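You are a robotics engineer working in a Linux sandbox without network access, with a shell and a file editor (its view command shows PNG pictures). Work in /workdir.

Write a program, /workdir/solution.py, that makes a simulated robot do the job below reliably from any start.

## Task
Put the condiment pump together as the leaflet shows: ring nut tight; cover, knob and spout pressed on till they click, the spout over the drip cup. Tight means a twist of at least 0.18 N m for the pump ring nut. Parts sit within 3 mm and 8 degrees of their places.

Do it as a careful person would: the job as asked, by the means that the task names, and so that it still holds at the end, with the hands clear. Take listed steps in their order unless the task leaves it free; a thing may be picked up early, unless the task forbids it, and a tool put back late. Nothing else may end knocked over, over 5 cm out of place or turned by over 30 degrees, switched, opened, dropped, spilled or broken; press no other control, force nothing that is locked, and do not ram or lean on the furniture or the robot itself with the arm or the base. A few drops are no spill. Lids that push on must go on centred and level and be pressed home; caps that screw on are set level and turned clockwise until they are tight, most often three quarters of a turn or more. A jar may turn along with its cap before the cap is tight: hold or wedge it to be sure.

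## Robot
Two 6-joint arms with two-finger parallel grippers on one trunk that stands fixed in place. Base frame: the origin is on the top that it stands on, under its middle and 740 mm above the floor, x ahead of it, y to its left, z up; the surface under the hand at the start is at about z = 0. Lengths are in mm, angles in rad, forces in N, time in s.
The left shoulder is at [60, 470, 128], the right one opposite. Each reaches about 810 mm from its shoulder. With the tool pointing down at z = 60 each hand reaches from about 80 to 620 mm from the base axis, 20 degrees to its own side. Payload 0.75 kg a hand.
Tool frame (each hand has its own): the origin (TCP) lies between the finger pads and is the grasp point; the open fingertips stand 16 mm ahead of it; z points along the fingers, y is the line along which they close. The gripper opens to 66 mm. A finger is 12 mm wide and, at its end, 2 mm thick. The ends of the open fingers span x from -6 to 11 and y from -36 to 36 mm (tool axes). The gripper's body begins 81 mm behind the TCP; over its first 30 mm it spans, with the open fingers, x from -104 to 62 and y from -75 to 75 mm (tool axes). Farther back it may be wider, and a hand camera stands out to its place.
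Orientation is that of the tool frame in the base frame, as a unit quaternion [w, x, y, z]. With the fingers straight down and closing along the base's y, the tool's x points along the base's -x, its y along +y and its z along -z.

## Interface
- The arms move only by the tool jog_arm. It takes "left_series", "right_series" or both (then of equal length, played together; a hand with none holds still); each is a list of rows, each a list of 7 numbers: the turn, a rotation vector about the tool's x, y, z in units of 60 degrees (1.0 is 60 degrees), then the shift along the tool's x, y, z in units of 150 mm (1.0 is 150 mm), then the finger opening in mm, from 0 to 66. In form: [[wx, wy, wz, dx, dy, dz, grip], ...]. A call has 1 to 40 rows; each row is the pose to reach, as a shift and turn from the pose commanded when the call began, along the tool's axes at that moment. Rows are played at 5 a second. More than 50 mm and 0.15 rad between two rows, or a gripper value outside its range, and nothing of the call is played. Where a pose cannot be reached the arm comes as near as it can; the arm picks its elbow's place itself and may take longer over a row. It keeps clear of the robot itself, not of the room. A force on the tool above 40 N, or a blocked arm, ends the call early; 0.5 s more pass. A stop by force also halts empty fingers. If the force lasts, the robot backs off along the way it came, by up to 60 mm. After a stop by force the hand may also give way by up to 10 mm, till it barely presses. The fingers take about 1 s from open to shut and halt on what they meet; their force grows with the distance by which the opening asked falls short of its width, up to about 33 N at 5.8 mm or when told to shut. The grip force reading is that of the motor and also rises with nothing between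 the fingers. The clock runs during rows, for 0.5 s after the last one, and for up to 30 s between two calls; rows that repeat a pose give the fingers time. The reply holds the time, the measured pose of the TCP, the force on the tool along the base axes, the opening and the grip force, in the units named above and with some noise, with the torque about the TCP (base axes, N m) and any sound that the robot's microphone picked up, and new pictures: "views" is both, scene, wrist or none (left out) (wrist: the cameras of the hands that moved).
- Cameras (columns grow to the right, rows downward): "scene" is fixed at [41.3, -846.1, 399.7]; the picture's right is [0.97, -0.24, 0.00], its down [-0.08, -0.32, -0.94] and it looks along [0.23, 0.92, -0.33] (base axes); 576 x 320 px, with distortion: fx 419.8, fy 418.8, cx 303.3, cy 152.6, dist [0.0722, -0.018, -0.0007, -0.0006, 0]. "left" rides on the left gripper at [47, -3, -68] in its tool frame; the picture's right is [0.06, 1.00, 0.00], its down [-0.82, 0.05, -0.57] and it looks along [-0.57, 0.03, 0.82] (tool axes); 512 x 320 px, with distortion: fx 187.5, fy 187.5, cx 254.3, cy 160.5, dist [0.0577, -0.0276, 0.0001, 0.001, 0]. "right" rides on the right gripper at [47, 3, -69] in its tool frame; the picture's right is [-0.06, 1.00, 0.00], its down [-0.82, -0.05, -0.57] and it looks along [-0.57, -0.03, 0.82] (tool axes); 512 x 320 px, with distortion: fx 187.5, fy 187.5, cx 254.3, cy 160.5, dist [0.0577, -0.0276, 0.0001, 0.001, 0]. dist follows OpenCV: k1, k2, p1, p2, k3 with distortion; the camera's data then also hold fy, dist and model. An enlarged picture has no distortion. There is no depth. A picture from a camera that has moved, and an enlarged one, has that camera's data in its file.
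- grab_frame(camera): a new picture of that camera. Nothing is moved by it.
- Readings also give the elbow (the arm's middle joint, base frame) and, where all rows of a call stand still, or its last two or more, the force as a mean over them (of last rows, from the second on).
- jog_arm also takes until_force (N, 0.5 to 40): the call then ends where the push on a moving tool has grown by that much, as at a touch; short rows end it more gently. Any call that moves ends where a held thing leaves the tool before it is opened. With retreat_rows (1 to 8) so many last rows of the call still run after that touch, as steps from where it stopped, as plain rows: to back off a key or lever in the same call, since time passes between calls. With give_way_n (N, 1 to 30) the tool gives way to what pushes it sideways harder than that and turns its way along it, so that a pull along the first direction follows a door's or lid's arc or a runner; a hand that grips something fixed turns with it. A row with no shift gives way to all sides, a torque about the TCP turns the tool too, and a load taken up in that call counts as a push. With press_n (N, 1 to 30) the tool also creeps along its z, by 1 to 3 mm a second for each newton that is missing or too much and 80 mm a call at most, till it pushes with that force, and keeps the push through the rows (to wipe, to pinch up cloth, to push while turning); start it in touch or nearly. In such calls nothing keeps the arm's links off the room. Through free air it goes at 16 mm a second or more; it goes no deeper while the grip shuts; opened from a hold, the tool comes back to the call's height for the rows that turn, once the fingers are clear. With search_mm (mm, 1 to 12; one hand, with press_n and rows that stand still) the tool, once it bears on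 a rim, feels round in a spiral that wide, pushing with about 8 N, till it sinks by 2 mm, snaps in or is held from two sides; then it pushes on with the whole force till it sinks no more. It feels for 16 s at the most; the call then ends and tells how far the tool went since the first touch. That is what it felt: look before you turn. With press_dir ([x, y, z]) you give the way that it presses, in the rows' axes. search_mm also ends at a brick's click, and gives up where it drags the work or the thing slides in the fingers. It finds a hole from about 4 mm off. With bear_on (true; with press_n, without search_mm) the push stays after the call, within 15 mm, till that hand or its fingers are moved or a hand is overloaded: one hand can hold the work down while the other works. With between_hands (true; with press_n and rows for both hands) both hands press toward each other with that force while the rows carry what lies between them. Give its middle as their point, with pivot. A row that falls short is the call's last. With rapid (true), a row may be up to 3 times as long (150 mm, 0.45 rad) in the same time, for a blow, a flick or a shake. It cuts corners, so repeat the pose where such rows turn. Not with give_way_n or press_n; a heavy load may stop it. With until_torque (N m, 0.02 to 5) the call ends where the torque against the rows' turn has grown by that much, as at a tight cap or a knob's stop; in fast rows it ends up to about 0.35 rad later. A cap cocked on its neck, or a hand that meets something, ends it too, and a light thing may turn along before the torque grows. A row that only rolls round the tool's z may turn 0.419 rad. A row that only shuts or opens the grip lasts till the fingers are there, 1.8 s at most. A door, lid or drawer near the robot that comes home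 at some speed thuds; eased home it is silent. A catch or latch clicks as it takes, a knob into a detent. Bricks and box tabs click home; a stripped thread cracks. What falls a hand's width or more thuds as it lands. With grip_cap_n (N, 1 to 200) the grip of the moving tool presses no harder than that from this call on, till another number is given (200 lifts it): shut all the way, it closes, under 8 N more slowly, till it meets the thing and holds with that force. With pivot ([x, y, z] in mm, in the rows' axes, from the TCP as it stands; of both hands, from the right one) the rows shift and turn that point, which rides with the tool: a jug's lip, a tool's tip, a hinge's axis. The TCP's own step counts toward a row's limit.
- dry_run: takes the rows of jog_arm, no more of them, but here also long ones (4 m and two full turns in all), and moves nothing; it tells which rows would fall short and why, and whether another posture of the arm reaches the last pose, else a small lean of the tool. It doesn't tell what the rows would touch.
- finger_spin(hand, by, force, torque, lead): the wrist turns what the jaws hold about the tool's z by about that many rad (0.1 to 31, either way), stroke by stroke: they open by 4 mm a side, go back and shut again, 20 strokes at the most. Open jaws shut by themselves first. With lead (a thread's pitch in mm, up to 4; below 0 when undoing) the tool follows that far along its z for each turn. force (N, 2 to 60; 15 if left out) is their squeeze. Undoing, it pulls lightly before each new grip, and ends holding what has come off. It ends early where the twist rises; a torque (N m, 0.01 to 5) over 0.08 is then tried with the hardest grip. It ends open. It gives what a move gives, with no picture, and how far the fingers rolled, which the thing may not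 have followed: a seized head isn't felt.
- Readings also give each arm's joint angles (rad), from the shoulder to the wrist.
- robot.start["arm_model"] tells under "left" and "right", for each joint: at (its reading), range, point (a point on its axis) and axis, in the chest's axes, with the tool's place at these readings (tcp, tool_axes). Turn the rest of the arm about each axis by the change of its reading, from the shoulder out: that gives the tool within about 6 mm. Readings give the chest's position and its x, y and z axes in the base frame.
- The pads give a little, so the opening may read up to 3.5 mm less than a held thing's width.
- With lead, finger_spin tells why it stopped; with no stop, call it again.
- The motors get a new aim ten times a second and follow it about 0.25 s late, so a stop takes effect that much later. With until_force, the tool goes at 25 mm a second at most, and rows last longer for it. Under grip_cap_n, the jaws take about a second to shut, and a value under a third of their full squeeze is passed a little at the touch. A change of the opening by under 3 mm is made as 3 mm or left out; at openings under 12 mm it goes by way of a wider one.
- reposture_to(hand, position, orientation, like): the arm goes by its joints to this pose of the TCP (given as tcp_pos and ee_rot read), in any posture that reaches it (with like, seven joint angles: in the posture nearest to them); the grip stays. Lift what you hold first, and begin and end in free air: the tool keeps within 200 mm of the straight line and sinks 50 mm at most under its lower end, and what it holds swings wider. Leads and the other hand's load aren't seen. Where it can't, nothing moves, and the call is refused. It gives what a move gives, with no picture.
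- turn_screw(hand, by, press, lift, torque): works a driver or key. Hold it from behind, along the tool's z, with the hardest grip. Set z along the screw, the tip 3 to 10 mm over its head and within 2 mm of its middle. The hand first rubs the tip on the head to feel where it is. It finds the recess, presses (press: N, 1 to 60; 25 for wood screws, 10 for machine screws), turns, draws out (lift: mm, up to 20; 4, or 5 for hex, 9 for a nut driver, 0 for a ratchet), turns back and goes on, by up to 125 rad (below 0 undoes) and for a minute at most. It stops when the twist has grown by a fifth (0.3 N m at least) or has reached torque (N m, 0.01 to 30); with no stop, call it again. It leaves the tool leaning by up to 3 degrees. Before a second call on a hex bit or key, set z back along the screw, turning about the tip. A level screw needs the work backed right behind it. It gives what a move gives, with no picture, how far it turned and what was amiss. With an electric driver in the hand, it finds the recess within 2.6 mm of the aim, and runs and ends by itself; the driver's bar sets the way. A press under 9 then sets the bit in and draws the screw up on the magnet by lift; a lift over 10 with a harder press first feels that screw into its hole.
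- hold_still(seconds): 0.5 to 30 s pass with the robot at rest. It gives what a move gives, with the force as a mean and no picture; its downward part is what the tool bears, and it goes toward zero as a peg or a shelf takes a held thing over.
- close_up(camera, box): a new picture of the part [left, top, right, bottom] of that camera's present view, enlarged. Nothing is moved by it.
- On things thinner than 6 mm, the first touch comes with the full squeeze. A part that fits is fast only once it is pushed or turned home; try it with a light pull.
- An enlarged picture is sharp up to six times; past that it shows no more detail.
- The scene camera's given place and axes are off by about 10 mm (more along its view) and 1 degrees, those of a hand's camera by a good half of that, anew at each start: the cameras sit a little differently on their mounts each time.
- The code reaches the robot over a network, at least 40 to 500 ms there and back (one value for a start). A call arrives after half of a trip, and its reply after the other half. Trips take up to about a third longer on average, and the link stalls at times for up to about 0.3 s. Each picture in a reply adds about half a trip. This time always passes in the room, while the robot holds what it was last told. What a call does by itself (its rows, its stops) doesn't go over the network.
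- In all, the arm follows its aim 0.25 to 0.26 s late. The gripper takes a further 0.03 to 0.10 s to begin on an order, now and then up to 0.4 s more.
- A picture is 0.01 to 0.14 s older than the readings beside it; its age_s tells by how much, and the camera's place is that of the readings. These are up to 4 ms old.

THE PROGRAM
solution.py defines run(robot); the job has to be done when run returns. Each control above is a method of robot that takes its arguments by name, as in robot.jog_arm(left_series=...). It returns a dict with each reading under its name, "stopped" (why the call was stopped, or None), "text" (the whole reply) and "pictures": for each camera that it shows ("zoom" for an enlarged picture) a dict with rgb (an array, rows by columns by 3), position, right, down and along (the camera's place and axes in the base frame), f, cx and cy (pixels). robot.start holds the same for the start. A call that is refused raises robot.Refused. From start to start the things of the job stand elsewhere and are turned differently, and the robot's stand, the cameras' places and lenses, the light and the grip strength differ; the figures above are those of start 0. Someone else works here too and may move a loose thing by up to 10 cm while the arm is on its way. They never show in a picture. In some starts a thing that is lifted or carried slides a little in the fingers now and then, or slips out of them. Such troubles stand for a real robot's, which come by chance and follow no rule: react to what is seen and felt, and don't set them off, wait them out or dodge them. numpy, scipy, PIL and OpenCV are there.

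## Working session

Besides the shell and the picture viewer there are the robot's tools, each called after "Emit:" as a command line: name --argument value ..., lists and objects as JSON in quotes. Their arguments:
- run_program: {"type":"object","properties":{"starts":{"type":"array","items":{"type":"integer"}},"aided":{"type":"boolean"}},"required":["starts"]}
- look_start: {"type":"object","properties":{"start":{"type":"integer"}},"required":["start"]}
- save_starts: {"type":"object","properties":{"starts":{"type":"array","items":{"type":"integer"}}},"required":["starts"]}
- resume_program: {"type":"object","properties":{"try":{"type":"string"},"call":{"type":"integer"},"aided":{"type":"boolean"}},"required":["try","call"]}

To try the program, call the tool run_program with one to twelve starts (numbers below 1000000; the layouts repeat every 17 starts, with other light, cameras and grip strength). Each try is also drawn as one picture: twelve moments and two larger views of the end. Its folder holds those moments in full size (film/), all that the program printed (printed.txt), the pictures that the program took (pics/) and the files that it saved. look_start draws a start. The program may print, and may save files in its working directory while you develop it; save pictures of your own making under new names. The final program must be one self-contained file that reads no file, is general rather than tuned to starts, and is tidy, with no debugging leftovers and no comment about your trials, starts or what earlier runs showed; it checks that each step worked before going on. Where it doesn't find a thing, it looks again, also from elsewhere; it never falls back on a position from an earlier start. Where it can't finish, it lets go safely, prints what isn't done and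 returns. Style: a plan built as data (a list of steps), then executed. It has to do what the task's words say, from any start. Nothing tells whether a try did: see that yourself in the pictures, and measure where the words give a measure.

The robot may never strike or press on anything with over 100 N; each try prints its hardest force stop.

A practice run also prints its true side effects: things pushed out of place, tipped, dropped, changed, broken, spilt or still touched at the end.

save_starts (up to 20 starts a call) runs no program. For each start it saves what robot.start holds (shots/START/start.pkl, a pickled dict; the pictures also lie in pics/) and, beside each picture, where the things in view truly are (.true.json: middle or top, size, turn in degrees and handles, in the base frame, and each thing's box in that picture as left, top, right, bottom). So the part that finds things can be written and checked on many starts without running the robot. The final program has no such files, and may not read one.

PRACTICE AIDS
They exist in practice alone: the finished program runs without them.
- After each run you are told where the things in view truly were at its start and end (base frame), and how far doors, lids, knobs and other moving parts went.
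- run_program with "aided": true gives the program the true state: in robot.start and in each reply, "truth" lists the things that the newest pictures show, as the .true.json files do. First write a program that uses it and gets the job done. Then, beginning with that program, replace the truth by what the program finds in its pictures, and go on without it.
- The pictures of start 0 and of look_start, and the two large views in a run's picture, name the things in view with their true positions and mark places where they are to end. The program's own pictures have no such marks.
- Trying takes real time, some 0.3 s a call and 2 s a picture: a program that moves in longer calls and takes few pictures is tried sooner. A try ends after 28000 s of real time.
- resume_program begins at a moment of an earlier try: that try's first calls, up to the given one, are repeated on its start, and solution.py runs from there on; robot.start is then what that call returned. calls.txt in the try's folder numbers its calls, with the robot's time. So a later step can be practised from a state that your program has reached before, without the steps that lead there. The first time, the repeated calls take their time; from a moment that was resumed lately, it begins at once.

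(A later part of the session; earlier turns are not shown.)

```bash
cd /workdir && wc -l src/*.py && cat build.py && cat lg.sh && cat src/x7.py && cat src/dev.py
```

```text
   131 src/dev.py
   323 src/p1_shapes.py
   189 src/p2_vision.py
   328 src/p3_belief.py
   237 src/p4_bench.py
   268 src/p5_search.py
   324 src/p6_grasp.py
   210 src/p7_fit.py
   169 src/p8_finish.py
    29 src/x1.py
    33 src/x2.py
    17 src/x3.py
    34 src/x4.py
    26 src/x5.py
    29 src/x6.py
    31 src/x7.py
  2378 total
import glob,sys
src=''.join(open(f).read() for f in sorted(glob.glob('/workdir/src/p[0-9]*.py')))
open('/workdir/lib.py','w').write(src)
if len(sys.argv)>1 and sys.argv[1]=='final': open('/workdir/solution.py','w').write(src)
elif len(sys.argv)>1: open('/workdir/solution.py','w').write(src+'\n\n'+open('/workdir/src/dev.py').read()+'\n'+open(f'/workdir/src/{sys.argv[1]}.py').read()*(sys.argv[1]!='dev'))
#!/bin/bash
# lg.sh RUN FROM [cols]: log without match lines from a pattern on
sed -n "/$2/,\$p" /workdir/runs/$1/log.txt | grep -v "  match" | sed 's/  */ /g; s/\[ /[/g' | cut -c1-${3:-170}
def rel(f,txt=''):
    t=Dev.truth.get(f.part.name,{}); note('REL',txt,f.part.name,twist_of(inv(f.seat)@f.part.pose)*[1,1,1,57.3,57.3,57.3],t.get('foot_top_z'),t.get('tilt'),'age',Dev.calls-t.get('call',0))
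wrap(Fitting,'look',lambda r,f,*a: rel(f,','.join(sorted(t.name for t in r))))
wrap(globals(),'swing',lambda r,*a: note('SWING',r[0].arm.side,angle_between(r[1][0][:3,2],-Z)/DEG))
for _n in('direct_hold','best_relay','best_meeting'):
    wrap(globals(),_n,lambda r,*a,_n=_n: note('PLAN',_n,r and r.merit) if _n!='direct_hold' or (len(a[0])>16 and len(a[1])>16) else None)
_print=print
def print(*a):
    note('SAY',*a); _print(*a)
_recover=Fitting.recover
def recover(self):
    import traceback
    note('WHERE',' < '.join(f.name for f in traceback.extract_tb(sys.exc_info()[2])[::-1] if f.name not in('g','f')))
    try: _recover(self)
    except Trouble as e: note('RECOVER FAILED',e); raise
    finally: note('RECOVERED',[a.held and a.held.name for a in self.bench.arms],off_truth(self.part))
Fitting.recover=recover
def tag_of(step): return 'tight' if step.action is screw_tight else step.part
@guarded
def run(robot):
    b,tag=load(robot)
    if b is None:
        b=Bench(robot); survey(b); save(b,'survey'); tag='survey'
        for t in b.things.values(): note('FOUND',t.name,off_truth(t))
    names=['survey']+[tag_of(s) for s in PLAN]
    try:
        for step in PLAN[names.index(tag):]:
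            note('STEP',tag_of(step)); carry_out(b,step); save(b,tag_of(step))
        print('DONE')
    except Trouble as e: print('FAILED',e)
    leave(b)
# ---- development harness
import pickle, time, os, builtins
np.set_printoptions(suppress=True, precision=2, linewidth=170)
NAMES={'pump jar':'jar','pump barrel':'barrel','valve ball':'ball','pump spring':'spring','pump plunger':'plunger','portion collar':'collar','drip cup':'cup','pump cover':'cover','pump ring nut':'nut','pump knob':'knob','pump spout':'spout','green drying tray':'green tray','blue drying tray':'blue tray'}
class Dev:
    calls=0; truth={}; log=None; n=0; shots=[]; t0=time.time(); bench=None; tag=''
def note(*a):
    if Dev.log is None: Dev.log=open('log.txt','w')
    print(f'[{Dev.calls}]',*[f'{x:.2f}' if isinstance(x,float) else x for x in a],file=Dev.log,flush=True)
class Spy:
    def __init__(s,robot): s._r=robot; s.start=robot.start; s.Refused=robot.Refused; s._t(robot.start)
    def _t(s,r):
        for t in r.get('truth') or []:
            if t['name'] in NAMES: Dev.truth[NAMES[t['name']]]=dict(t,call=Dev.calls)
    def __getattr__(s,k):
        if k.startswith('_'): raise AttributeError(k)
        def f(**a):
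            r=getattr(s._r,k)(**a); Dev.calls+=1; s._t(r); Dev.last=r
            if r.get('stopped'): note('STOPPED',k,r['stopped'])
            snd=[l for l in r['text'].split('\n') if 'sound' in l.lower() or 'hear' in l.lower()]
            if snd: note('SOUND',snd)
            return r
        return f
def overlay(picture,sets,name,text=''):
    im=np.ascontiguousarray(np.clip(picture.rgb,0,255).astype(np.uint8)[...,::-1])
    for P,col in sets:
        for u in picture.project(P): cv2.circle(im,(int(u[0]*8),int(u[1]*8)),5,col,-1,cv2.LINE_AA,3)
    cv2.putText(im,text,(3,13),0,.45,(0,255,255),1)
    os.makedirs('ov',exist_ok=True); cv2.imwrite(f'ov/{name}.jpg',im,[1,88])
_compare=Bench.compare
def compare(self,arm,picture,thing,outline_of=None):
    t=time.time(); found=_compare(self,arm,picture,thing,outline_of); name=getattr(thing,'name','fingers')
    view=inv(arm.camera.pose)@thing.pose; vis=outline_of or partial(self.visible_outline,arm,picture,thing)
    if found is None: note('  match',arm.side[0],name,'hidden'); return None
    v2=view@twisted(found.twist); P=vis(v2)[0]; S=thing.doubt(arm.camera)+spread(.2,.2,.1,.1); Dev.n+=1
    note('  match',Dev.n,arm.side[0],name,'q',float(found.quality),'n',len(P),'tw',found.twist*[1,1,1,57.3,57.3,57.3],'chi',float(np.sqrt(found.twist@inv(S)@found.twist)),'t',time.time()-t)
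    overlay(picture,[(moved(view,P[::3]),(0,255,255)),(moved(v2,P),(0,0,255))],f'{Dev.n:04d}_{arm.side[0]}_{name.replace(" ","")}',f'{Dev.n} c{Dev.calls} {arm.side[0]} {name} q{found.quality:.2f}')
    return found
Bench.compare=compare
def off_truth(thing):
    t=Dev.truth.get(thing.name)
    if not t: return 'no truth'
    mid=thing.middle if thing.name not in('cover',) else thing.middle*(0,0,1)
    return f"est-truth {moved(thing.pose,mid)-t['centre']} truth {t['centre']} tilt {t['tilt']} yaw {t['yaw']} est tilt {angle_between(thing.pose[:3,2],Z)/DEG:.1f} yaw {heading(thing.pose[:3,0])/DEG+90:.1f} age {Dev.calls-t['call']}"
def show_arm(a):
    sd=np.sqrt(np.diag(a.tool.doubt(None)))
    note('arm',a.side,'off',a.linkage.offsets/DEG,'sag',a.linkage.sag/DEG,'mount',a.camera.local[:3,3],'sd',sd[:3],sd[3:]/DEG,'bias',a.friction.estimates[:,0]*1000,'play',a.friction.estimates[:,1])
import io,zlib
class _P(pickle.Pickler):
    def persistent_id(s,o): return 'robot' if isinstance(o,Spy) else None
    def reducer_override(s,o):
        if isinstance(o,Picture): return _pic,({k:v for k,v in o.__dict__.items() if k in('rgb','size','focal','middle','distortion')},)
        if isinstance(o,Solid):
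            for k,v in SOLIDS.items():
                for i,x in enumerate(v):
                    if x is o: return _solid,(k,i)
        return NotImplemented
def _solid(k,i): return SOLIDS[k][i]
def _pic(d):
    p=Picture.__new__(Picture); p.__dict__.update(d); p.maps={}; return p
def freeze(o):
    f=io.BytesIO(); _P(f).dump(o); return zlib.compress(f.getvalue(),1)
def thaw(b,robot=None):
    class U(pickle.Unpickler):
        def persistent_load(s,i): return robot
        def find_class(s,m,n): return globals()[n] if n in globals() and not m.startswith(('numpy','scipy','builtins')) else super().find_class(m,n)
    return U(io.BytesIO(zlib.decompress(b))).load()
_run=run
def guarded(f):
    def run(robot):
        import traceback
        try: f(Spy(robot))
        except Exception as e:
            note(traceback.format_exc()); print('EXC',repr(e)[:200])
        pickle.dump(Dev.moves,open('moves.pkl','wb')); print('end',Dev.calls,round(time.time()-Dev.t0))
    return run
def wrap(owner,name,after):
    f=owner[name] if isinstance(owner,dict) else getattr(owner,name)
    def g(*a,**k):
        r=f(*a,**k); after(r,*a,**k); return r
    owner.__setitem__(name,g) if isinstance(owner,dict) else setattr(owner,name,g)
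def _line(r,arm,tool,*a,**k):
    e=arm.tool.pose[:3,3]-tool[:3,3]; note('line',arm.side[0],'to',tool[:3,3].round(1),'err',e,'rot',twist_of(inv(tool)@arm.tool.pose)[3:]/DEG,'F',np.array(arm.reply[arm.side+'_contact_force']),'gap',arm.gap,'Tz',arm.reply[arm.side+'_wrist_torque'][2])
wrap(Arm,'line',_line)
wrap(Arm,'grip',lambda r,arm,o,*a,**k: note('grip',arm.side[0],float(o),'->',arm.gap,arm.reply[arm.side+'_gripper_force']))
wrap(Bench,'travel',lambda r,b,arm,goal: note('travel',arm.side[0],arm.tool.pose[:3,3].round(0),'q',arm.joints,'err',((arm.joints-goal)*1000).round(0)))
wrap(globals(),'examine',lambda r,b,arm,th,fallen: note('EXAMINE',th.name,float(r),th.found,off_truth(th)))
wrap(Arm,'push',lambda r,arm,f,p,*a: note('push',arm.side[0],np.round(f,1),'tcp',arm.tool.pose[:3,3],'F',np.array(arm.reply[arm.side+'_mean force']),'T',np.array(arm.reply[arm.side+'_wrist_torque']),'lag',((arm.commanded-arm.joints)*1000).round(0)))
Dev.moves=[]
_follow=Arm.follow
def follow(self,path,speed=30,free=True,**o):
    q0,c0,est=self.joints,self.commanded,self.friction.estimates.copy(); r=_follow(self,path,speed,free,**o)
    Dev.moves.append(dict(side=self.side,q0=q0,c0=c0,path=np.array([p for p in path if p is not None]),q1=self.joints,c1=self.commanded,est=est,speed=speed,free=free,call=Dev.calls,t=self.reply['time_s'])); return r
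Arm.follow=follow
def in_hand(r,b,thing,hold,*a):
    note('INHAND',thing.name,hold.arm.side,'tilt',angle_between(hold.arm.tool.pose[:3,2],-Z)/DEG,'merit',hold.merit,'spot',moved(thing.local,hold.grip.point),'turn',twist_of(thing.local@hold.grasp)[3:]/DEG,'gap',hold.arm.gap)
wrap(globals(),'pick_up',in_hand)
wrap(globals(),'hand_over',lambda r,b,m: in_hand(r,b,m.taking.arm.held,m.taking))
_cmd=Arm.command
def command(self,c,**o):
    c0=self.commanded
    try: _cmd(self,c,**o)
    except Trouble:
        note('STOPTEXT',[l for l in self.reply['text'].split('\n') if not l.startswith(('left_','right_','chest','time'))],'from',c0,'to',c[-1],'at',self.joints,'own',min(own_room(q) for q in c))
        Dev.stops.append(dict(side=self.side,c0=c0,c=np.array(c),at=self.joints,text=self.reply['text'],opening=self.opening,other=[self.reply[s+'_joint angles'] for s in('left','right')])); pickle.dump(Dev.stops,open('stops.pkl','wb'))
        raise
    finally:
        if 'until_torque' in o: note('STROKE T',np.array(self.reply[self.side+'_wrist_torque']),'F',np.array(self.reply[self.side+'_contact_force']),'gap',self.gap,'q',self.joints)
Arm.command=command; Dev.stops=[]
wrap(globals(),'nipple_support',lambda r,*a: note('NIPPLE',int(r.argmax()*3),float(r.max()),'second',float(np.roll(r,-r.argmax())[5:-5].max())))
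def key(r): return str(r.get('time_s'))
def save(b,tag):
    open(f'state_{tag}.pkl','wb').write(freeze((b,Dev.calls,Dev.truth))); note('SAVED',tag,Dev.calls); open('states.txt','a').write(f'{tag} {Dev.calls} {key(Dev.last)}\n')
def load(robot):
    """bench of the run named in /workdir/resume.txt if this is a resumed run"""
    if robot.start['time_s']<1: return None,None
    import glob
    if robot.start.get('time_s') is None: note(robot.start.keys())
    pos=np.array(robot.start['left_tcp_pos']+robot.start['right_tcp_pos']) if 'left_tcp_pos' in robot.start else None
    opts=[]
    for line in open('/workdir/resume.txt'):
        run,tag=line.split(); b=thaw(open(f'/workdir/runs/{run}/state_{tag}.pkl','rb').read(),robot)[0]
        opts.append((sum(norm(np.subtract(a.reply[a.side+'_tcp_pos'],robot.start[a.side+'_tcp_pos'])) for a in b.arms),run,tag))
    _,run,tag=min(opts); note('LOAD',min(opts))
    b,Dev.calls,tr=thaw(open(f'/workdir/runs/{run}/state_{tag}.pkl','rb').read(),robot); Dev.truth={**tr,**Dev.truth}
    for a in b.arms: a.__dict__.setdefault('wrench',np.zeros(6))
    return b,tag
import sys,types
_m=types.ModuleType('soldev'); sys.modules['soldev']=_m
for _k,_v in list(globals().items()):
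    if isinstance(_v,(type,types.FunctionType)) and getattr(_v,'__module__',None)==__name__: _v.__module__='soldev'; setattr(_m,_k,_v)
```

```bash
cd /workdir && cat src/p1_shapes.py src/p2_vision.py
```

```text
"""Assemble the condiment pump with two arms.

The hand cameras match outline models of the parts to the edges in their pictures. One Kalman
filter turns these matches into the places of the parts and the errors of the arms. PLAN, at the
end of the file, lists the leaflet's steps; each is carried out, checked and, if need be, repeated.

Lengths are in mm and angles in rad. A pose is a 4 x 4 matrix, a twist is a shift and a turn.
"""
from contextlib import suppress
from dataclasses import dataclass, replace
from functools import cache, cached_property, partial
from itertools import product

import cv2
import numpy as np
from numpy.linalg import inv, norm
from scipy.spatial import ConvexHull, cKDTree
from scipy.spatial.transform import Rotation

DEG = np.pi / 180
X, Y, Z = np.eye(3)
EXACT = np.zeros((6, 6))


class Trouble(Exception):
    """A step did not go as it should."""


class Stopped(Trouble):
    """The robot ended a move early."""


class FellShort(Trouble):
    """The robot did not take an arm all the way, to keep it clear of itself."""


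# ---------------------------------------------------------------- geometry

def pose(shift=(0, 0, 0), turn=(0, 0, 0)):
    result = np.eye(4)
    result[:3, :3] = cv2.Rodrigues(np.asarray(turn, float))[0]
    result[:3, 3] = shift
    return result


def turned(axis, angle):
    return pose(turn=axis * angle)


def twisted(twist):
    return pose(twist[:3], twist[3:])


def twist_of(frame):
    return np.r_[frame[:3, 3], Rotation.from_matrix(frame[:3, :3]).as_rotvec()]


def moved(frame, points):
    return np.asarray(points) @ frame[:3, :3].T + frame[:3, 3]


def raised(frame, height):
    return pose(Z * height) @ frame


def unit(vectors):
    return vectors / np.maximum(norm(vectors, axis=-1, keepdims=True), 1e-9)


def wrapped(angle):
    return (angle + np.pi) % (2 * np.pi) - np.pi


def heading(vector):
    return np.arctan2(vector[1], vector[0])


def angle_between(a, b):
    return np.arccos(np.clip(unit(a) @ unit(b), -1, 1))


def adjoint(frame):
    """Matrix that takes a twist in the frame's own axes to the outer axes."""
    rotation = frame[:3, :3]
    result = np.kron(np.eye(2), rotation)
    result[:3, 3:] = np.cross(frame[:3, 3], rotation.T).T
    return result


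def spread(shift, height, tilt, yaw):
    """Covariance of a pose, from its standard deviations in mm and degrees."""
    return np.diag(np.square([shift, shift, height, tilt * DEG, tilt * DEG, yaw * DEG]))


def steps_along(start, end, step, least=2, most=40):
    count = int(np.clip(norm(np.subtract(end, start)) / step, least, most))
    return start + (np.arange(count)[:, None] + 0.5) / count * np.subtract(end, start)


def circle(radius, height, count):
    angles = np.linspace(0, 2 * np.pi, count, endpoint=False)
    ring = np.c_[np.cos(angles), np.sin(angles), np.zeros(count)]
    return ring * radius + Z * height, np.cross(Z, ring)


def stacked(pairs):
    pairs = list(pairs) + [(np.zeros((0, 3)),) * 2]
    return tuple(np.vstack(column) for column in zip(*pairs))


# ---------------------------------------------------------------- solids

class Solid:
    """A piece of a thing: its edges as seen from an eye, its inside and its surface points."""

    def edges(self, eye, step):
        raise NotImplementedError

    def inside(self, points):
        return np.zeros(points.shape[:-1], bool)

    def surface(self):
        return stacked(self.edges(eye * 1000, 4) for eye in (X, Y, Z))[0]


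class Lathe(Solid):
    """A turned piece, given by its profile of (radius, height); blunt corners show no edge."""
    GRID = 8

    def __init__(self, profile, at=(0, 0), blunt=()):
        self.profile = np.array(profile, float)
        self.at = np.r_[at, 0.0]
        self.blunt = blunt
        cells = np.round(self.profile * self.GRID + (0, 4)).astype(np.int32)
        filled = cv2.fillPoly(np.zeros(cells.max(0)[::-1] + 4, np.uint8), [cells], 1)
        self.filled = cv2.erode(filled, np.ones((5, 5), np.uint8)) > 0

    def inside(self, points):
        local = (points - self.at) * self.GRID
        rows = np.clip(local[..., 2] + 4.5, 0, self.filled.shape[0] - 1)
        columns = np.minimum(np.hypot(local[..., 0], local[..., 1]) + 0.5, self.filled.shape[1] - 1)
        return self.filled[rows.astype(int), columns.astype(int)]

    def edges(self, eye, step):
        eye = eye - self.at
        found = [circle(r, z, int(np.clip(2 * np.pi * r / step, 10, 110)))
                 for i, (r, z) in enumerate(self.profile) if r > 0 and i not in self.blunt]
        for (r0, z0), (r1, z1) in zip(self.profile, self.profile[1:]):
            if z1 - z0 < 3 or r0 == 0:
                continue
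            cosine = (r0 + (r1 - r0) * (eye[2] - z0) / (z1 - z0)) / max(norm(eye[:2]), 1e-6)
            for side in (1, -1) if abs(cosine) < 0.95 else ():
                angle = heading(eye) + side * np.arccos(cosine)
                out = np.array([np.cos(angle), np.sin(angle), 0])
                found.append(line(r0 * out + z0 * Z, r1 * out + z1 * Z, step))
        points, tangents = stacked(found)
        return points + self.at, tangents

    def surface(self):
        rings = np.vstack([self.profile] + [steps_along(a, b, 5, 0) for a, b in zip(self.profile, self.profile[1:])])
        return np.vstack([circle(r, z, int(1.5 * r) + 1)[0] for r, z in rings]) + self.at


def line(start, end, step):
    points = steps_along(start, end, step)
    return points, np.tile(unit(np.subtract(end, start)), (len(points), 1))


class Lines(Solid):
    def __init__(self, segments):
        self.segments = np.array(segments, float)

    def edges(self, eye, step):
        return stacked(line(start, end, step) for start, end in self.segments)


class Plate(Lines):
    """A flat rectangle with round corners, or only the rim of one."""
    CORNER = 15

    def __init__(self, size, heights, at=(0, 0), rim=np.inf):
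        self.half, self.top, self.rim = np.array(size) / 2, heights[-1], rim
        self.at = np.r_[at, 0.0]
        (x, y), corner = self.half, self.CORNER
        sides = [[(corner - x, y), (x - corner, y)], [(x, corner - y), (x, y - corner)]]
        super().__init__([[np.r_[np.multiply(end, sign), z] + self.at for end in side]
                          for side in sides for sign in (1, -1) for z in heights])

    def inside(self, points):
        local = points - self.at
        depth = self.CORNER - norm(np.maximum(np.abs(local[..., :2]) - self.half + self.CORNER, 0), axis=-1)
        return (depth > 0.3) & (depth < self.rim) & (local[..., 2] < self.top - 0.2) & (local[..., 2] > -1)

    def surface(self):
        x, y = np.meshgrid(*[np.r_[np.arange(-half, 0, 3), np.arange(half, 0, -3)] for half in self.half])
        points = np.c_[x.ravel(), y.ravel(), np.full(x.size, self.top + 1)]
        return points[(self.half - np.abs(points[:, :2])).min(1) < self.rim] + self.at


class Arch(Solid):
    """A pipe that rises, runs along x and points down again."""

    def __init__(self, radius, start, top, reach, end, bend):
        self.radius, self.low, self.bend = radius, max(start, end), bend
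        self.corner = np.array([reach / 2 - bend, top - bend])
        angles = np.linspace(0, np.pi / 2, 8)
        rising = [(bend - bend * np.cos(a), 0, top - bend + bend * np.sin(a)) for a in angles]
        self.path = np.array([(0, 0, start)] + rising + [(reach - x, 0, z) for x, _, z in rising[::-1]]
                             + [(reach, 0, end)])
        self.run = np.r_[0, np.cumsum(norm(np.diff(self.path, axis=0), axis=1))]

    def inside(self, points):
        u = np.abs(points[..., 0] - self.path[-1, 0] / 2) - self.corner[0]
        v = points[..., 2] - self.corner[1]
        off = np.hypot(np.maximum(u, 0), np.maximum(v, 0)) + np.minimum(np.maximum(u, v), 0) - self.bend
        return (np.hypot(off, points[..., 1]) < self.radius - 0.3) & (points[..., 2] > self.low + 0.2)

    def edges(self, eye, step):
        along = np.linspace(0, self.run[-1], int(np.clip(self.run[-1] / step, 12, 120)))
        middle = np.column_stack([np.interp(along, self.run, column) for column in self.path.T])
        tangents = unit(np.gradient(middle, axis=0))
        across = unit(np.cross(tangents, eye - middle)) * self.radius
        mouth, round_mouth = circle(self.radius, 0, int(np.clip(30 / step, 8, 30)))
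        return stacked([(middle + across, tangents), (middle - across, tangents), (mouth + self.path[-1], round_mouth)])


class Sphere(Solid):
    def __init__(self, radius):
        self.radius = radius

    def edges(self, eye, step):
        sight = eye - Z * self.radius
        sine = self.radius / norm(sight)
        points, tangents = circle(self.radius * np.sqrt(1 - sine ** 2), self.radius * sine, 40)
        facing = Rotation.align_vectors(unit(sight), Z)[0]
        return facing.apply(points) + Z * self.radius, facing.apply(tangents)


class Block:
    """A convex piece of the hand."""

    def __init__(self, corners):
        self.corners = np.array(corners, float)
        self.planes = np.unique(ConvexHull(self.corners).equations.round(4), axis=0)

    def distance(self, points):
        return (points @ self.planes[:, :3].T + self.planes[:, 3]).max(-1)

    def hides(self, eye, points, margin):
        start = self.planes[:, :3] @ eye + self.planes[:, 3] - margin
        slope = (points - eye) @ self.planes[:, :3].T + 1e-9
        crossing = -start / slope
        enter = np.where(slope < 0, crossing, 0).max(1, initial=0)
        return enter < np.where(slope > 0, crossing, 1).min(1, initial=1)


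def box(xs, ys, zs):
    return [(x, y, z) for x in xs for y in ys for z in zs]


# ---------------------------------------------------------------- the hand and the things

WIDE_OPEN = 66.0
FINGER = (box((-2, 9), (0, 2), (16,)) + box((-21, 19), (1, 24), (-35,))
          + box((-32, 21), (1, 25), (-50,)) + box((-30, 12), (1, 25), (-81,)))
FINGERS = {side: Block(np.multiply(FINGER, (1, side, 1))) for side in (1, -1)}
FINGER_EDGES = np.array([[(8.3, 2.2, 14.5), (14.1, 14.8, -14.6)], [(7.2, 0, 15.4), (-0.3, -0.1, 15.1)],
                         [(-1.9, 0, 14.3), (-12.4, 2.9, -14.8)]])
PALM = [Block(box((-40, 18), (-79, 79), (-119, -77))), Block(box((0, 66), (-22, 22), (-112, -75))),
        Block(box((-108, -20), (-38, 38), (-144, -77))), Block(box((-56, 26), (-50, 50), (-230, -110)))]


def hand_blocks(gap):
    """The hand's pieces, each with its shift in the tool's axes."""
    return [(block, Y * side * gap / 2) for side, block in FINGERS.items()] + [(block, 0 * Y) for block in PALM]


@cache
def hand_surface(gap=WIDE_OPEN, step=25):
    return np.vstack([steps_along(a, b, step, 1) + shift for block, shift in hand_blocks(gap)
                      for i, a in enumerate(block.corners[-8:]) for b in block.corners[:i + 1]])


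def clearance(tool, gap, points):
    """Distance from a hand to the nearest of some points, up to 40 mm."""
    local = moved(inv(tool), points)
    return min(block.distance(local - shift).min(initial=40) for block, shift in hand_blocks(gap))


def peg(radius, top, at):
    return Lathe([(0, TRAY_FLOOR), (radius, TRAY_FLOOR), (radius, top), (0, top)], at)


def ring(inner, outer, foot, top, at=(0, 0)):
    return Lathe([(inner, foot), (outer, foot), (outer, top), (inner, top)], at)


TRAY_FLOOR = 4
TRAY = Plate((329.5, 278.5), (1.5, 10.5), rim=4)
CUP_RING = (99.8, 0)
NIPPLE = (44, 0)

SOLIDS = {
    "blue tray": [TRAY, ring(15.7, 19.4, TRAY_FLOOR, 30, (55, 55)), ring(3.6, 7.4, TRAY_FLOOR, 18.2, (-100, 60)),
                  peg(6.4, 20.2, (-30, 60))],
    "green tray": [TRAY, ring(12.1, 15, TRAY_FLOOR, 16, (55, 74.7)), peg(4, 16, (45, -85))],
    "jar": [Lathe([(0, 12), (55, 12), (55, 112), (52.2, 112), (52.2, 14), (0, 14)], blunt=(4,)),
            ring(22.5, 25.5, 12, 18, CUP_RING), Plate((200, 130), (2.3, 11), (35, 0))],
    "cover": [Lathe([(49, 0), (51.5, 0), (51.5, 8), (58, 8), (58, 12.2), (18.9, 12.2), (18.9, 32.2), (15.8, 32.2),
                     (15.3, 30), (15.3, 8), (49, 8)], blunt=(8,)),
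              Lathe([(0, 12), (5, 12.2), (5, 23.5), (3.8, 24.4), (0, 24.4)], NIPPLE)],
    "barrel": [Lathe([(0, 0), (13.5, 0), (14.4, 1), (14.4, 105), (18.5, 105), (18.5, 115), (12.1, 115),
                      (11, 112), (11, 5), (0, 5)], blunt=(1, 7, 8))],
    "ball": [Sphere(7)],
    "spring": [ring(8.05, 9.65, 1.5, 54.2)],
    "plunger": [Lathe([(0, 0), (10.25, 0), (10.25, 24), (9, 25), (6, 25), (6, 78.5), (4, 79), (4, 88.7),
                       (3.2, 90), (0, 90)], blunt=(3, 6, 7))],
    "nut": [Lathe([(20, 0), (25.25, 0), (25.25, 25), (6.55, 25), (6.55, 21), (20, 21)], blunt=(4, 5))],
    "collar": [Lathe([(6.7, 0), (12.5, 0), (12.5, 16), (7.5, 16), (6.7, 14.5)], blunt=(4,))],
    "knob": [Lathe([(0, 0), (11, 0), (11, 12.5), (19.9, 12.5), (19.9, 23.6), (18, 26), (0, 27)], blunt=(5,))],
    "cup": [Lathe([(0, 0), (19.5, 0), (20.4, 1), (20.5, 30), (17.4, 30), (17.4, 3), (0, 3)], blunt=(1,))],
    "spout": [Lathe([(6.3, 0), (9.35, 0), (9.35, 27.5), (7.5, 29.3), (4.6, 29.3)]), Arch(4.6, 29.3, 52.7, 55.7, 30.5, 11.7)],
}


# ---------------------------------------------------------------- pictures

def sample(image, pixels):
    pixels = pixels.astype(np.float32)
    return cv2.remap(image, pixels[..., 0], pixels[..., 1], cv2.INTER_LINEAR)


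def camera_pose(data):
    result = pose(data["position"])
    result[:3, :3] = Rotation.from_matrix(np.c_[data["right"], data["down"], data["along"]]).as_matrix()
    return result


class Picture:
    """A picture with its lens, and the edges in it."""
    DIRECTIONS = 8

    def __init__(self, data):
        self.rgb = data["rgb"]
        self.size = np.array(self.rgb.shape[1::-1])
        self.focal = np.array([data["f"], data.get("fy", data["f"])])
        self.middle = np.array([data["cx"], data["cy"]])
        self.distortion = data.get("dist")
        self.maps = {}

    def project(self, points):
        """Pixels of points that are given in the camera's axes."""
        flat = points[..., :2] / np.maximum(points[..., 2:], 1)
        if self.distortion is not None:
            k1, k2, p1, p2, _ = self.distortion
            square = np.minimum((flat ** 2).sum(-1, keepdims=True), 2.8)
            mixed = 2 * flat @ (p2, p1)
            flat = flat * (1 + k1 * square + k2 * square ** 2 + mixed[..., None]) + square * (p2, p1)
        return flat * self.focal + self.middle

    def shows(self, points, border=3):
        pixels = self.project(points)
        return (points[..., 2] > 15) & ((pixels > border) & (pixels < self.size - 1 - border)).all(-1)

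    def normals(self, points, tangents):
        pixels = self.project(points)
        return pixels, unit(self.project(points + 0.05 * tangents) - pixels)[..., ::-1] * (-1, 1)

    @cached_property
    def smooth(self):
        return cv2.GaussianBlur(self.rgb.astype(np.float32), (0, 0), 1.0)

    @cached_property
    def gradients(self):
        return [cv2.Sobel(self.smooth, -1, *order, scale=1 / 8) for order in ((1, 0), (0, 1))]

    @cached_property
    def faint(self):
        """Edge strength that just stands out from the grain."""
        return max(2.0, 2.2 * float(np.quantile(norm(self.gradients[0][::3, ::3], axis=-1), 0.4)))

    @staticmethod
    def strength(dx, dy, nx, ny):
        across, along = dx * nx + dy * ny, dy * nx - dx * ny
        size = [np.sqrt(np.einsum("...i,...i", part, part)) for part in (across, along)]
        return np.maximum(size[0] - 0.6 * size[1], 0)

    def nearest_edges(self, pixels, normals, gate):
        """For each pixel the offset of the likeliest edge along its normal, and a weight up to 1."""
        reach = int(2.5 * gate) + 3
        offsets = np.arange(-reach, reach + 1)
        places = pixels[:, None] + offsets[:, None] * normals[:, None]
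        profile = self.strength(*[sample(g, places) for g in self.gradients], *normals.T[:, :, None, None])
        before, peak, after = profile[:, :-2], profile[:, 1:-1], profile[:, 2:]
        exact = offsets[1:-1] + np.clip((before - after) / np.minimum(before - 2 * peak + after, -1e-6) / 2, -1, 1)
        weight = ((peak >= before) & (peak > after)) * peak ** 2 / (peak ** 2 + self.faint ** 2)
        weight = weight * np.exp(-0.5 * (exact / gate) ** 2)
        best = np.arange(len(pixels)), weight.argmax(1)
        return exact[best], weight[best]

    def edge_map(self, slack):
        """For each direction, how surely such an edge runs within slack pixels of each pixel."""
        if slack not in self.maps:
            if slack == 0:
                angles = np.arange(self.DIRECTIONS) * np.pi / self.DIRECTIONS
                layers = [self.strength(*self.gradients, float(np.cos(a)), float(np.sin(a))) ** 2 for a in angles]
                layers = [layer / (layer + (2 * self.faint) ** 2) for layer in layers]
            else:
                disc = cv2.getStructuringElement(cv2.MORPH_ELLIPSE, (2 * (slack // 2) + 1,) * 2)
                layers = [cv2.GaussianBlur(cv2.dilate(layer, disc), (0, 0), 0.5 * slack) for layer in self.edge_map(0)]
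            self.maps[slack] = np.array(layers, np.float32)
        return self.maps[slack]

    def support(self, points, tangents, slack):
        """Mean edge support of outlines (one in each row of points) with the given tangents."""
        normals = self.normals(points[len(points) // 2], tangents)[1]
        layer = np.round(np.arctan2(normals[:, 1], normals[:, 0]) * self.DIRECTIONS / np.pi).astype(int)
        pixels = self.project(points) + 0.5
        within = np.clip(pixels, 0, self.size - 1)
        cells = within.astype(int)
        values = self.edge_map(slack)[layer % self.DIRECTIONS, cells[..., 1], cells[..., 0]]
        return np.where((pixels == within).all(-1), values, 0.1).mean(-1)


# ---------------------------------------------------------------- matching an outline

RAY = np.r_[np.arange(0.8, 8, 0.9), np.arange(8, 150, 2.5)]


def unhidden(solids, eye, points):
    rays = points[:, None] + RAY[:, None] * unit(eye - points)[:, None]
    return ~np.any([solid.inside(rays).any(1) for solid in solids], axis=0)


def outline(solids, eye, step):
    """Points and tangents of the edges of a thing that an eye sees, all in the thing's axes."""
    points, tangents = stacked(solid.edges(eye, step) for solid in solids)
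    seen = unhidden(solids, eye, points)
    return points[seen], tangents[seen]


@dataclass
class Match:
    """A thing's pose as a picture shows it: a twist from the expected pose, and what backs it."""
    twist: np.ndarray
    information: np.ndarray
    pull: np.ndarray
    quality: float
    merit: float


def edge_slopes(picture, view, points, tangents):
    """Pixels and normals of an outline, and how far a twist of the thing shifts each edge point."""
    seen = moved(view, points)
    pixels, normals = picture.normals(seen, tangents @ view[:3, :3].T)
    depth = np.maximum(seen[:, 2:], 1)
    slope = np.c_[normals, -(normals * seen[:, :2] / depth).sum(1)] * picture.focal[0] / depth @ view[:3, :3]
    return pixels, normals, np.c_[slope, np.cross(points, slope)]


def refine(picture, view, points, tangents, covariance, twist, gates):
    """Pull an outline onto the nearest edges, within ever narrower gates."""
    stiffness = inv(covariance)
    for gate in gates:
        pixels, normals, slopes = edge_slopes(picture, view @ twisted(twist), points, tangents)
        offsets, weights = picture.nearest_edges(pixels, normals, gate)
        information = slopes.T @ (slopes * weights[:, None]) / gate ** 2
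        pull = slopes.T @ (weights * offsets) / gate ** 2
        step = np.linalg.solve(information + stiffness, pull - stiffness @ twist)
        pull = pull + information @ twist
        twist = twist_of(twisted(twist) @ twisted(step))
    quality = weights.mean()
    return Match(twist, information, pull, quality, quality - 0.004 * twist @ stiffness @ twist)


def likely_twists(picture, view, points, tangents, covariance, width):
    """The few best places of an outline that may lie width pixels off, by a random search."""
    random = np.random.default_rng(0)
    few = slice(None, None, len(points) // 90 + 1)
    points, tangents = points[few], tangents[few] @ view[:3, :3].T
    root = np.linalg.cholesky(covariance)
    best, scale, count = np.zeros((1, 6)), 1.3, 2500
    while True:
        draws = np.vstack([best, best[random.integers(len(best), size=count)] + scale * random.normal(size=(count, 6))])
        draws[len(draws) // 2] = best[0]
        twists = draws @ root.T
        placed = points @ Rotation.from_rotvec(twists[:, 3:]).as_matrix().transpose(0, 2, 1) + twists[:, None, :3]
        slack = int(2 ** np.clip(np.round(np.log2(width * scale / 4)), 0, 4))
        merit = picture.support(moved(view, placed), tangents, slack) - 0.003 * (draws ** 2).sum(1)
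        best = draws[np.argsort(-merit)[:40]]
        scale, count = scale * 0.45, 1200
        if width * scale < 2:
            return best[[0, 2, 6, 15, 35]] @ root.T


def match(picture, view, visible, covariance):
    """Find a thing near its expected pose view; visible gives its outline for a pose."""
    points, tangents = visible(view)
    if len(points) < 12:
        return None
    slopes = edge_slopes(picture, view, points, tangents)[2]
    width = np.sqrt(((slopes @ covariance) * slopes).sum(1).mean())
    starts = [np.zeros(6)]
    if width > 2:
        starts += list(likely_twists(picture, view, points, tangents, covariance, width))
    narrowings = [(3, 2, 1.5, 1.2), (6, 5, 4, 3, 2, 1.5, 1.2)][:1 + (width > 4)]
    best = max((refine(picture, view, points, tangents, covariance, *trial) for trial in product(starts, narrowings)),
               key=lambda found: found.merit)
    points, tangents = visible(view @ twisted(best.twist))
    if len(points) < 12:
        return None
    return refine(picture, view, points, tangents, covariance, best.twist, (1.5, 1.2, 1.2, 1.2))
```

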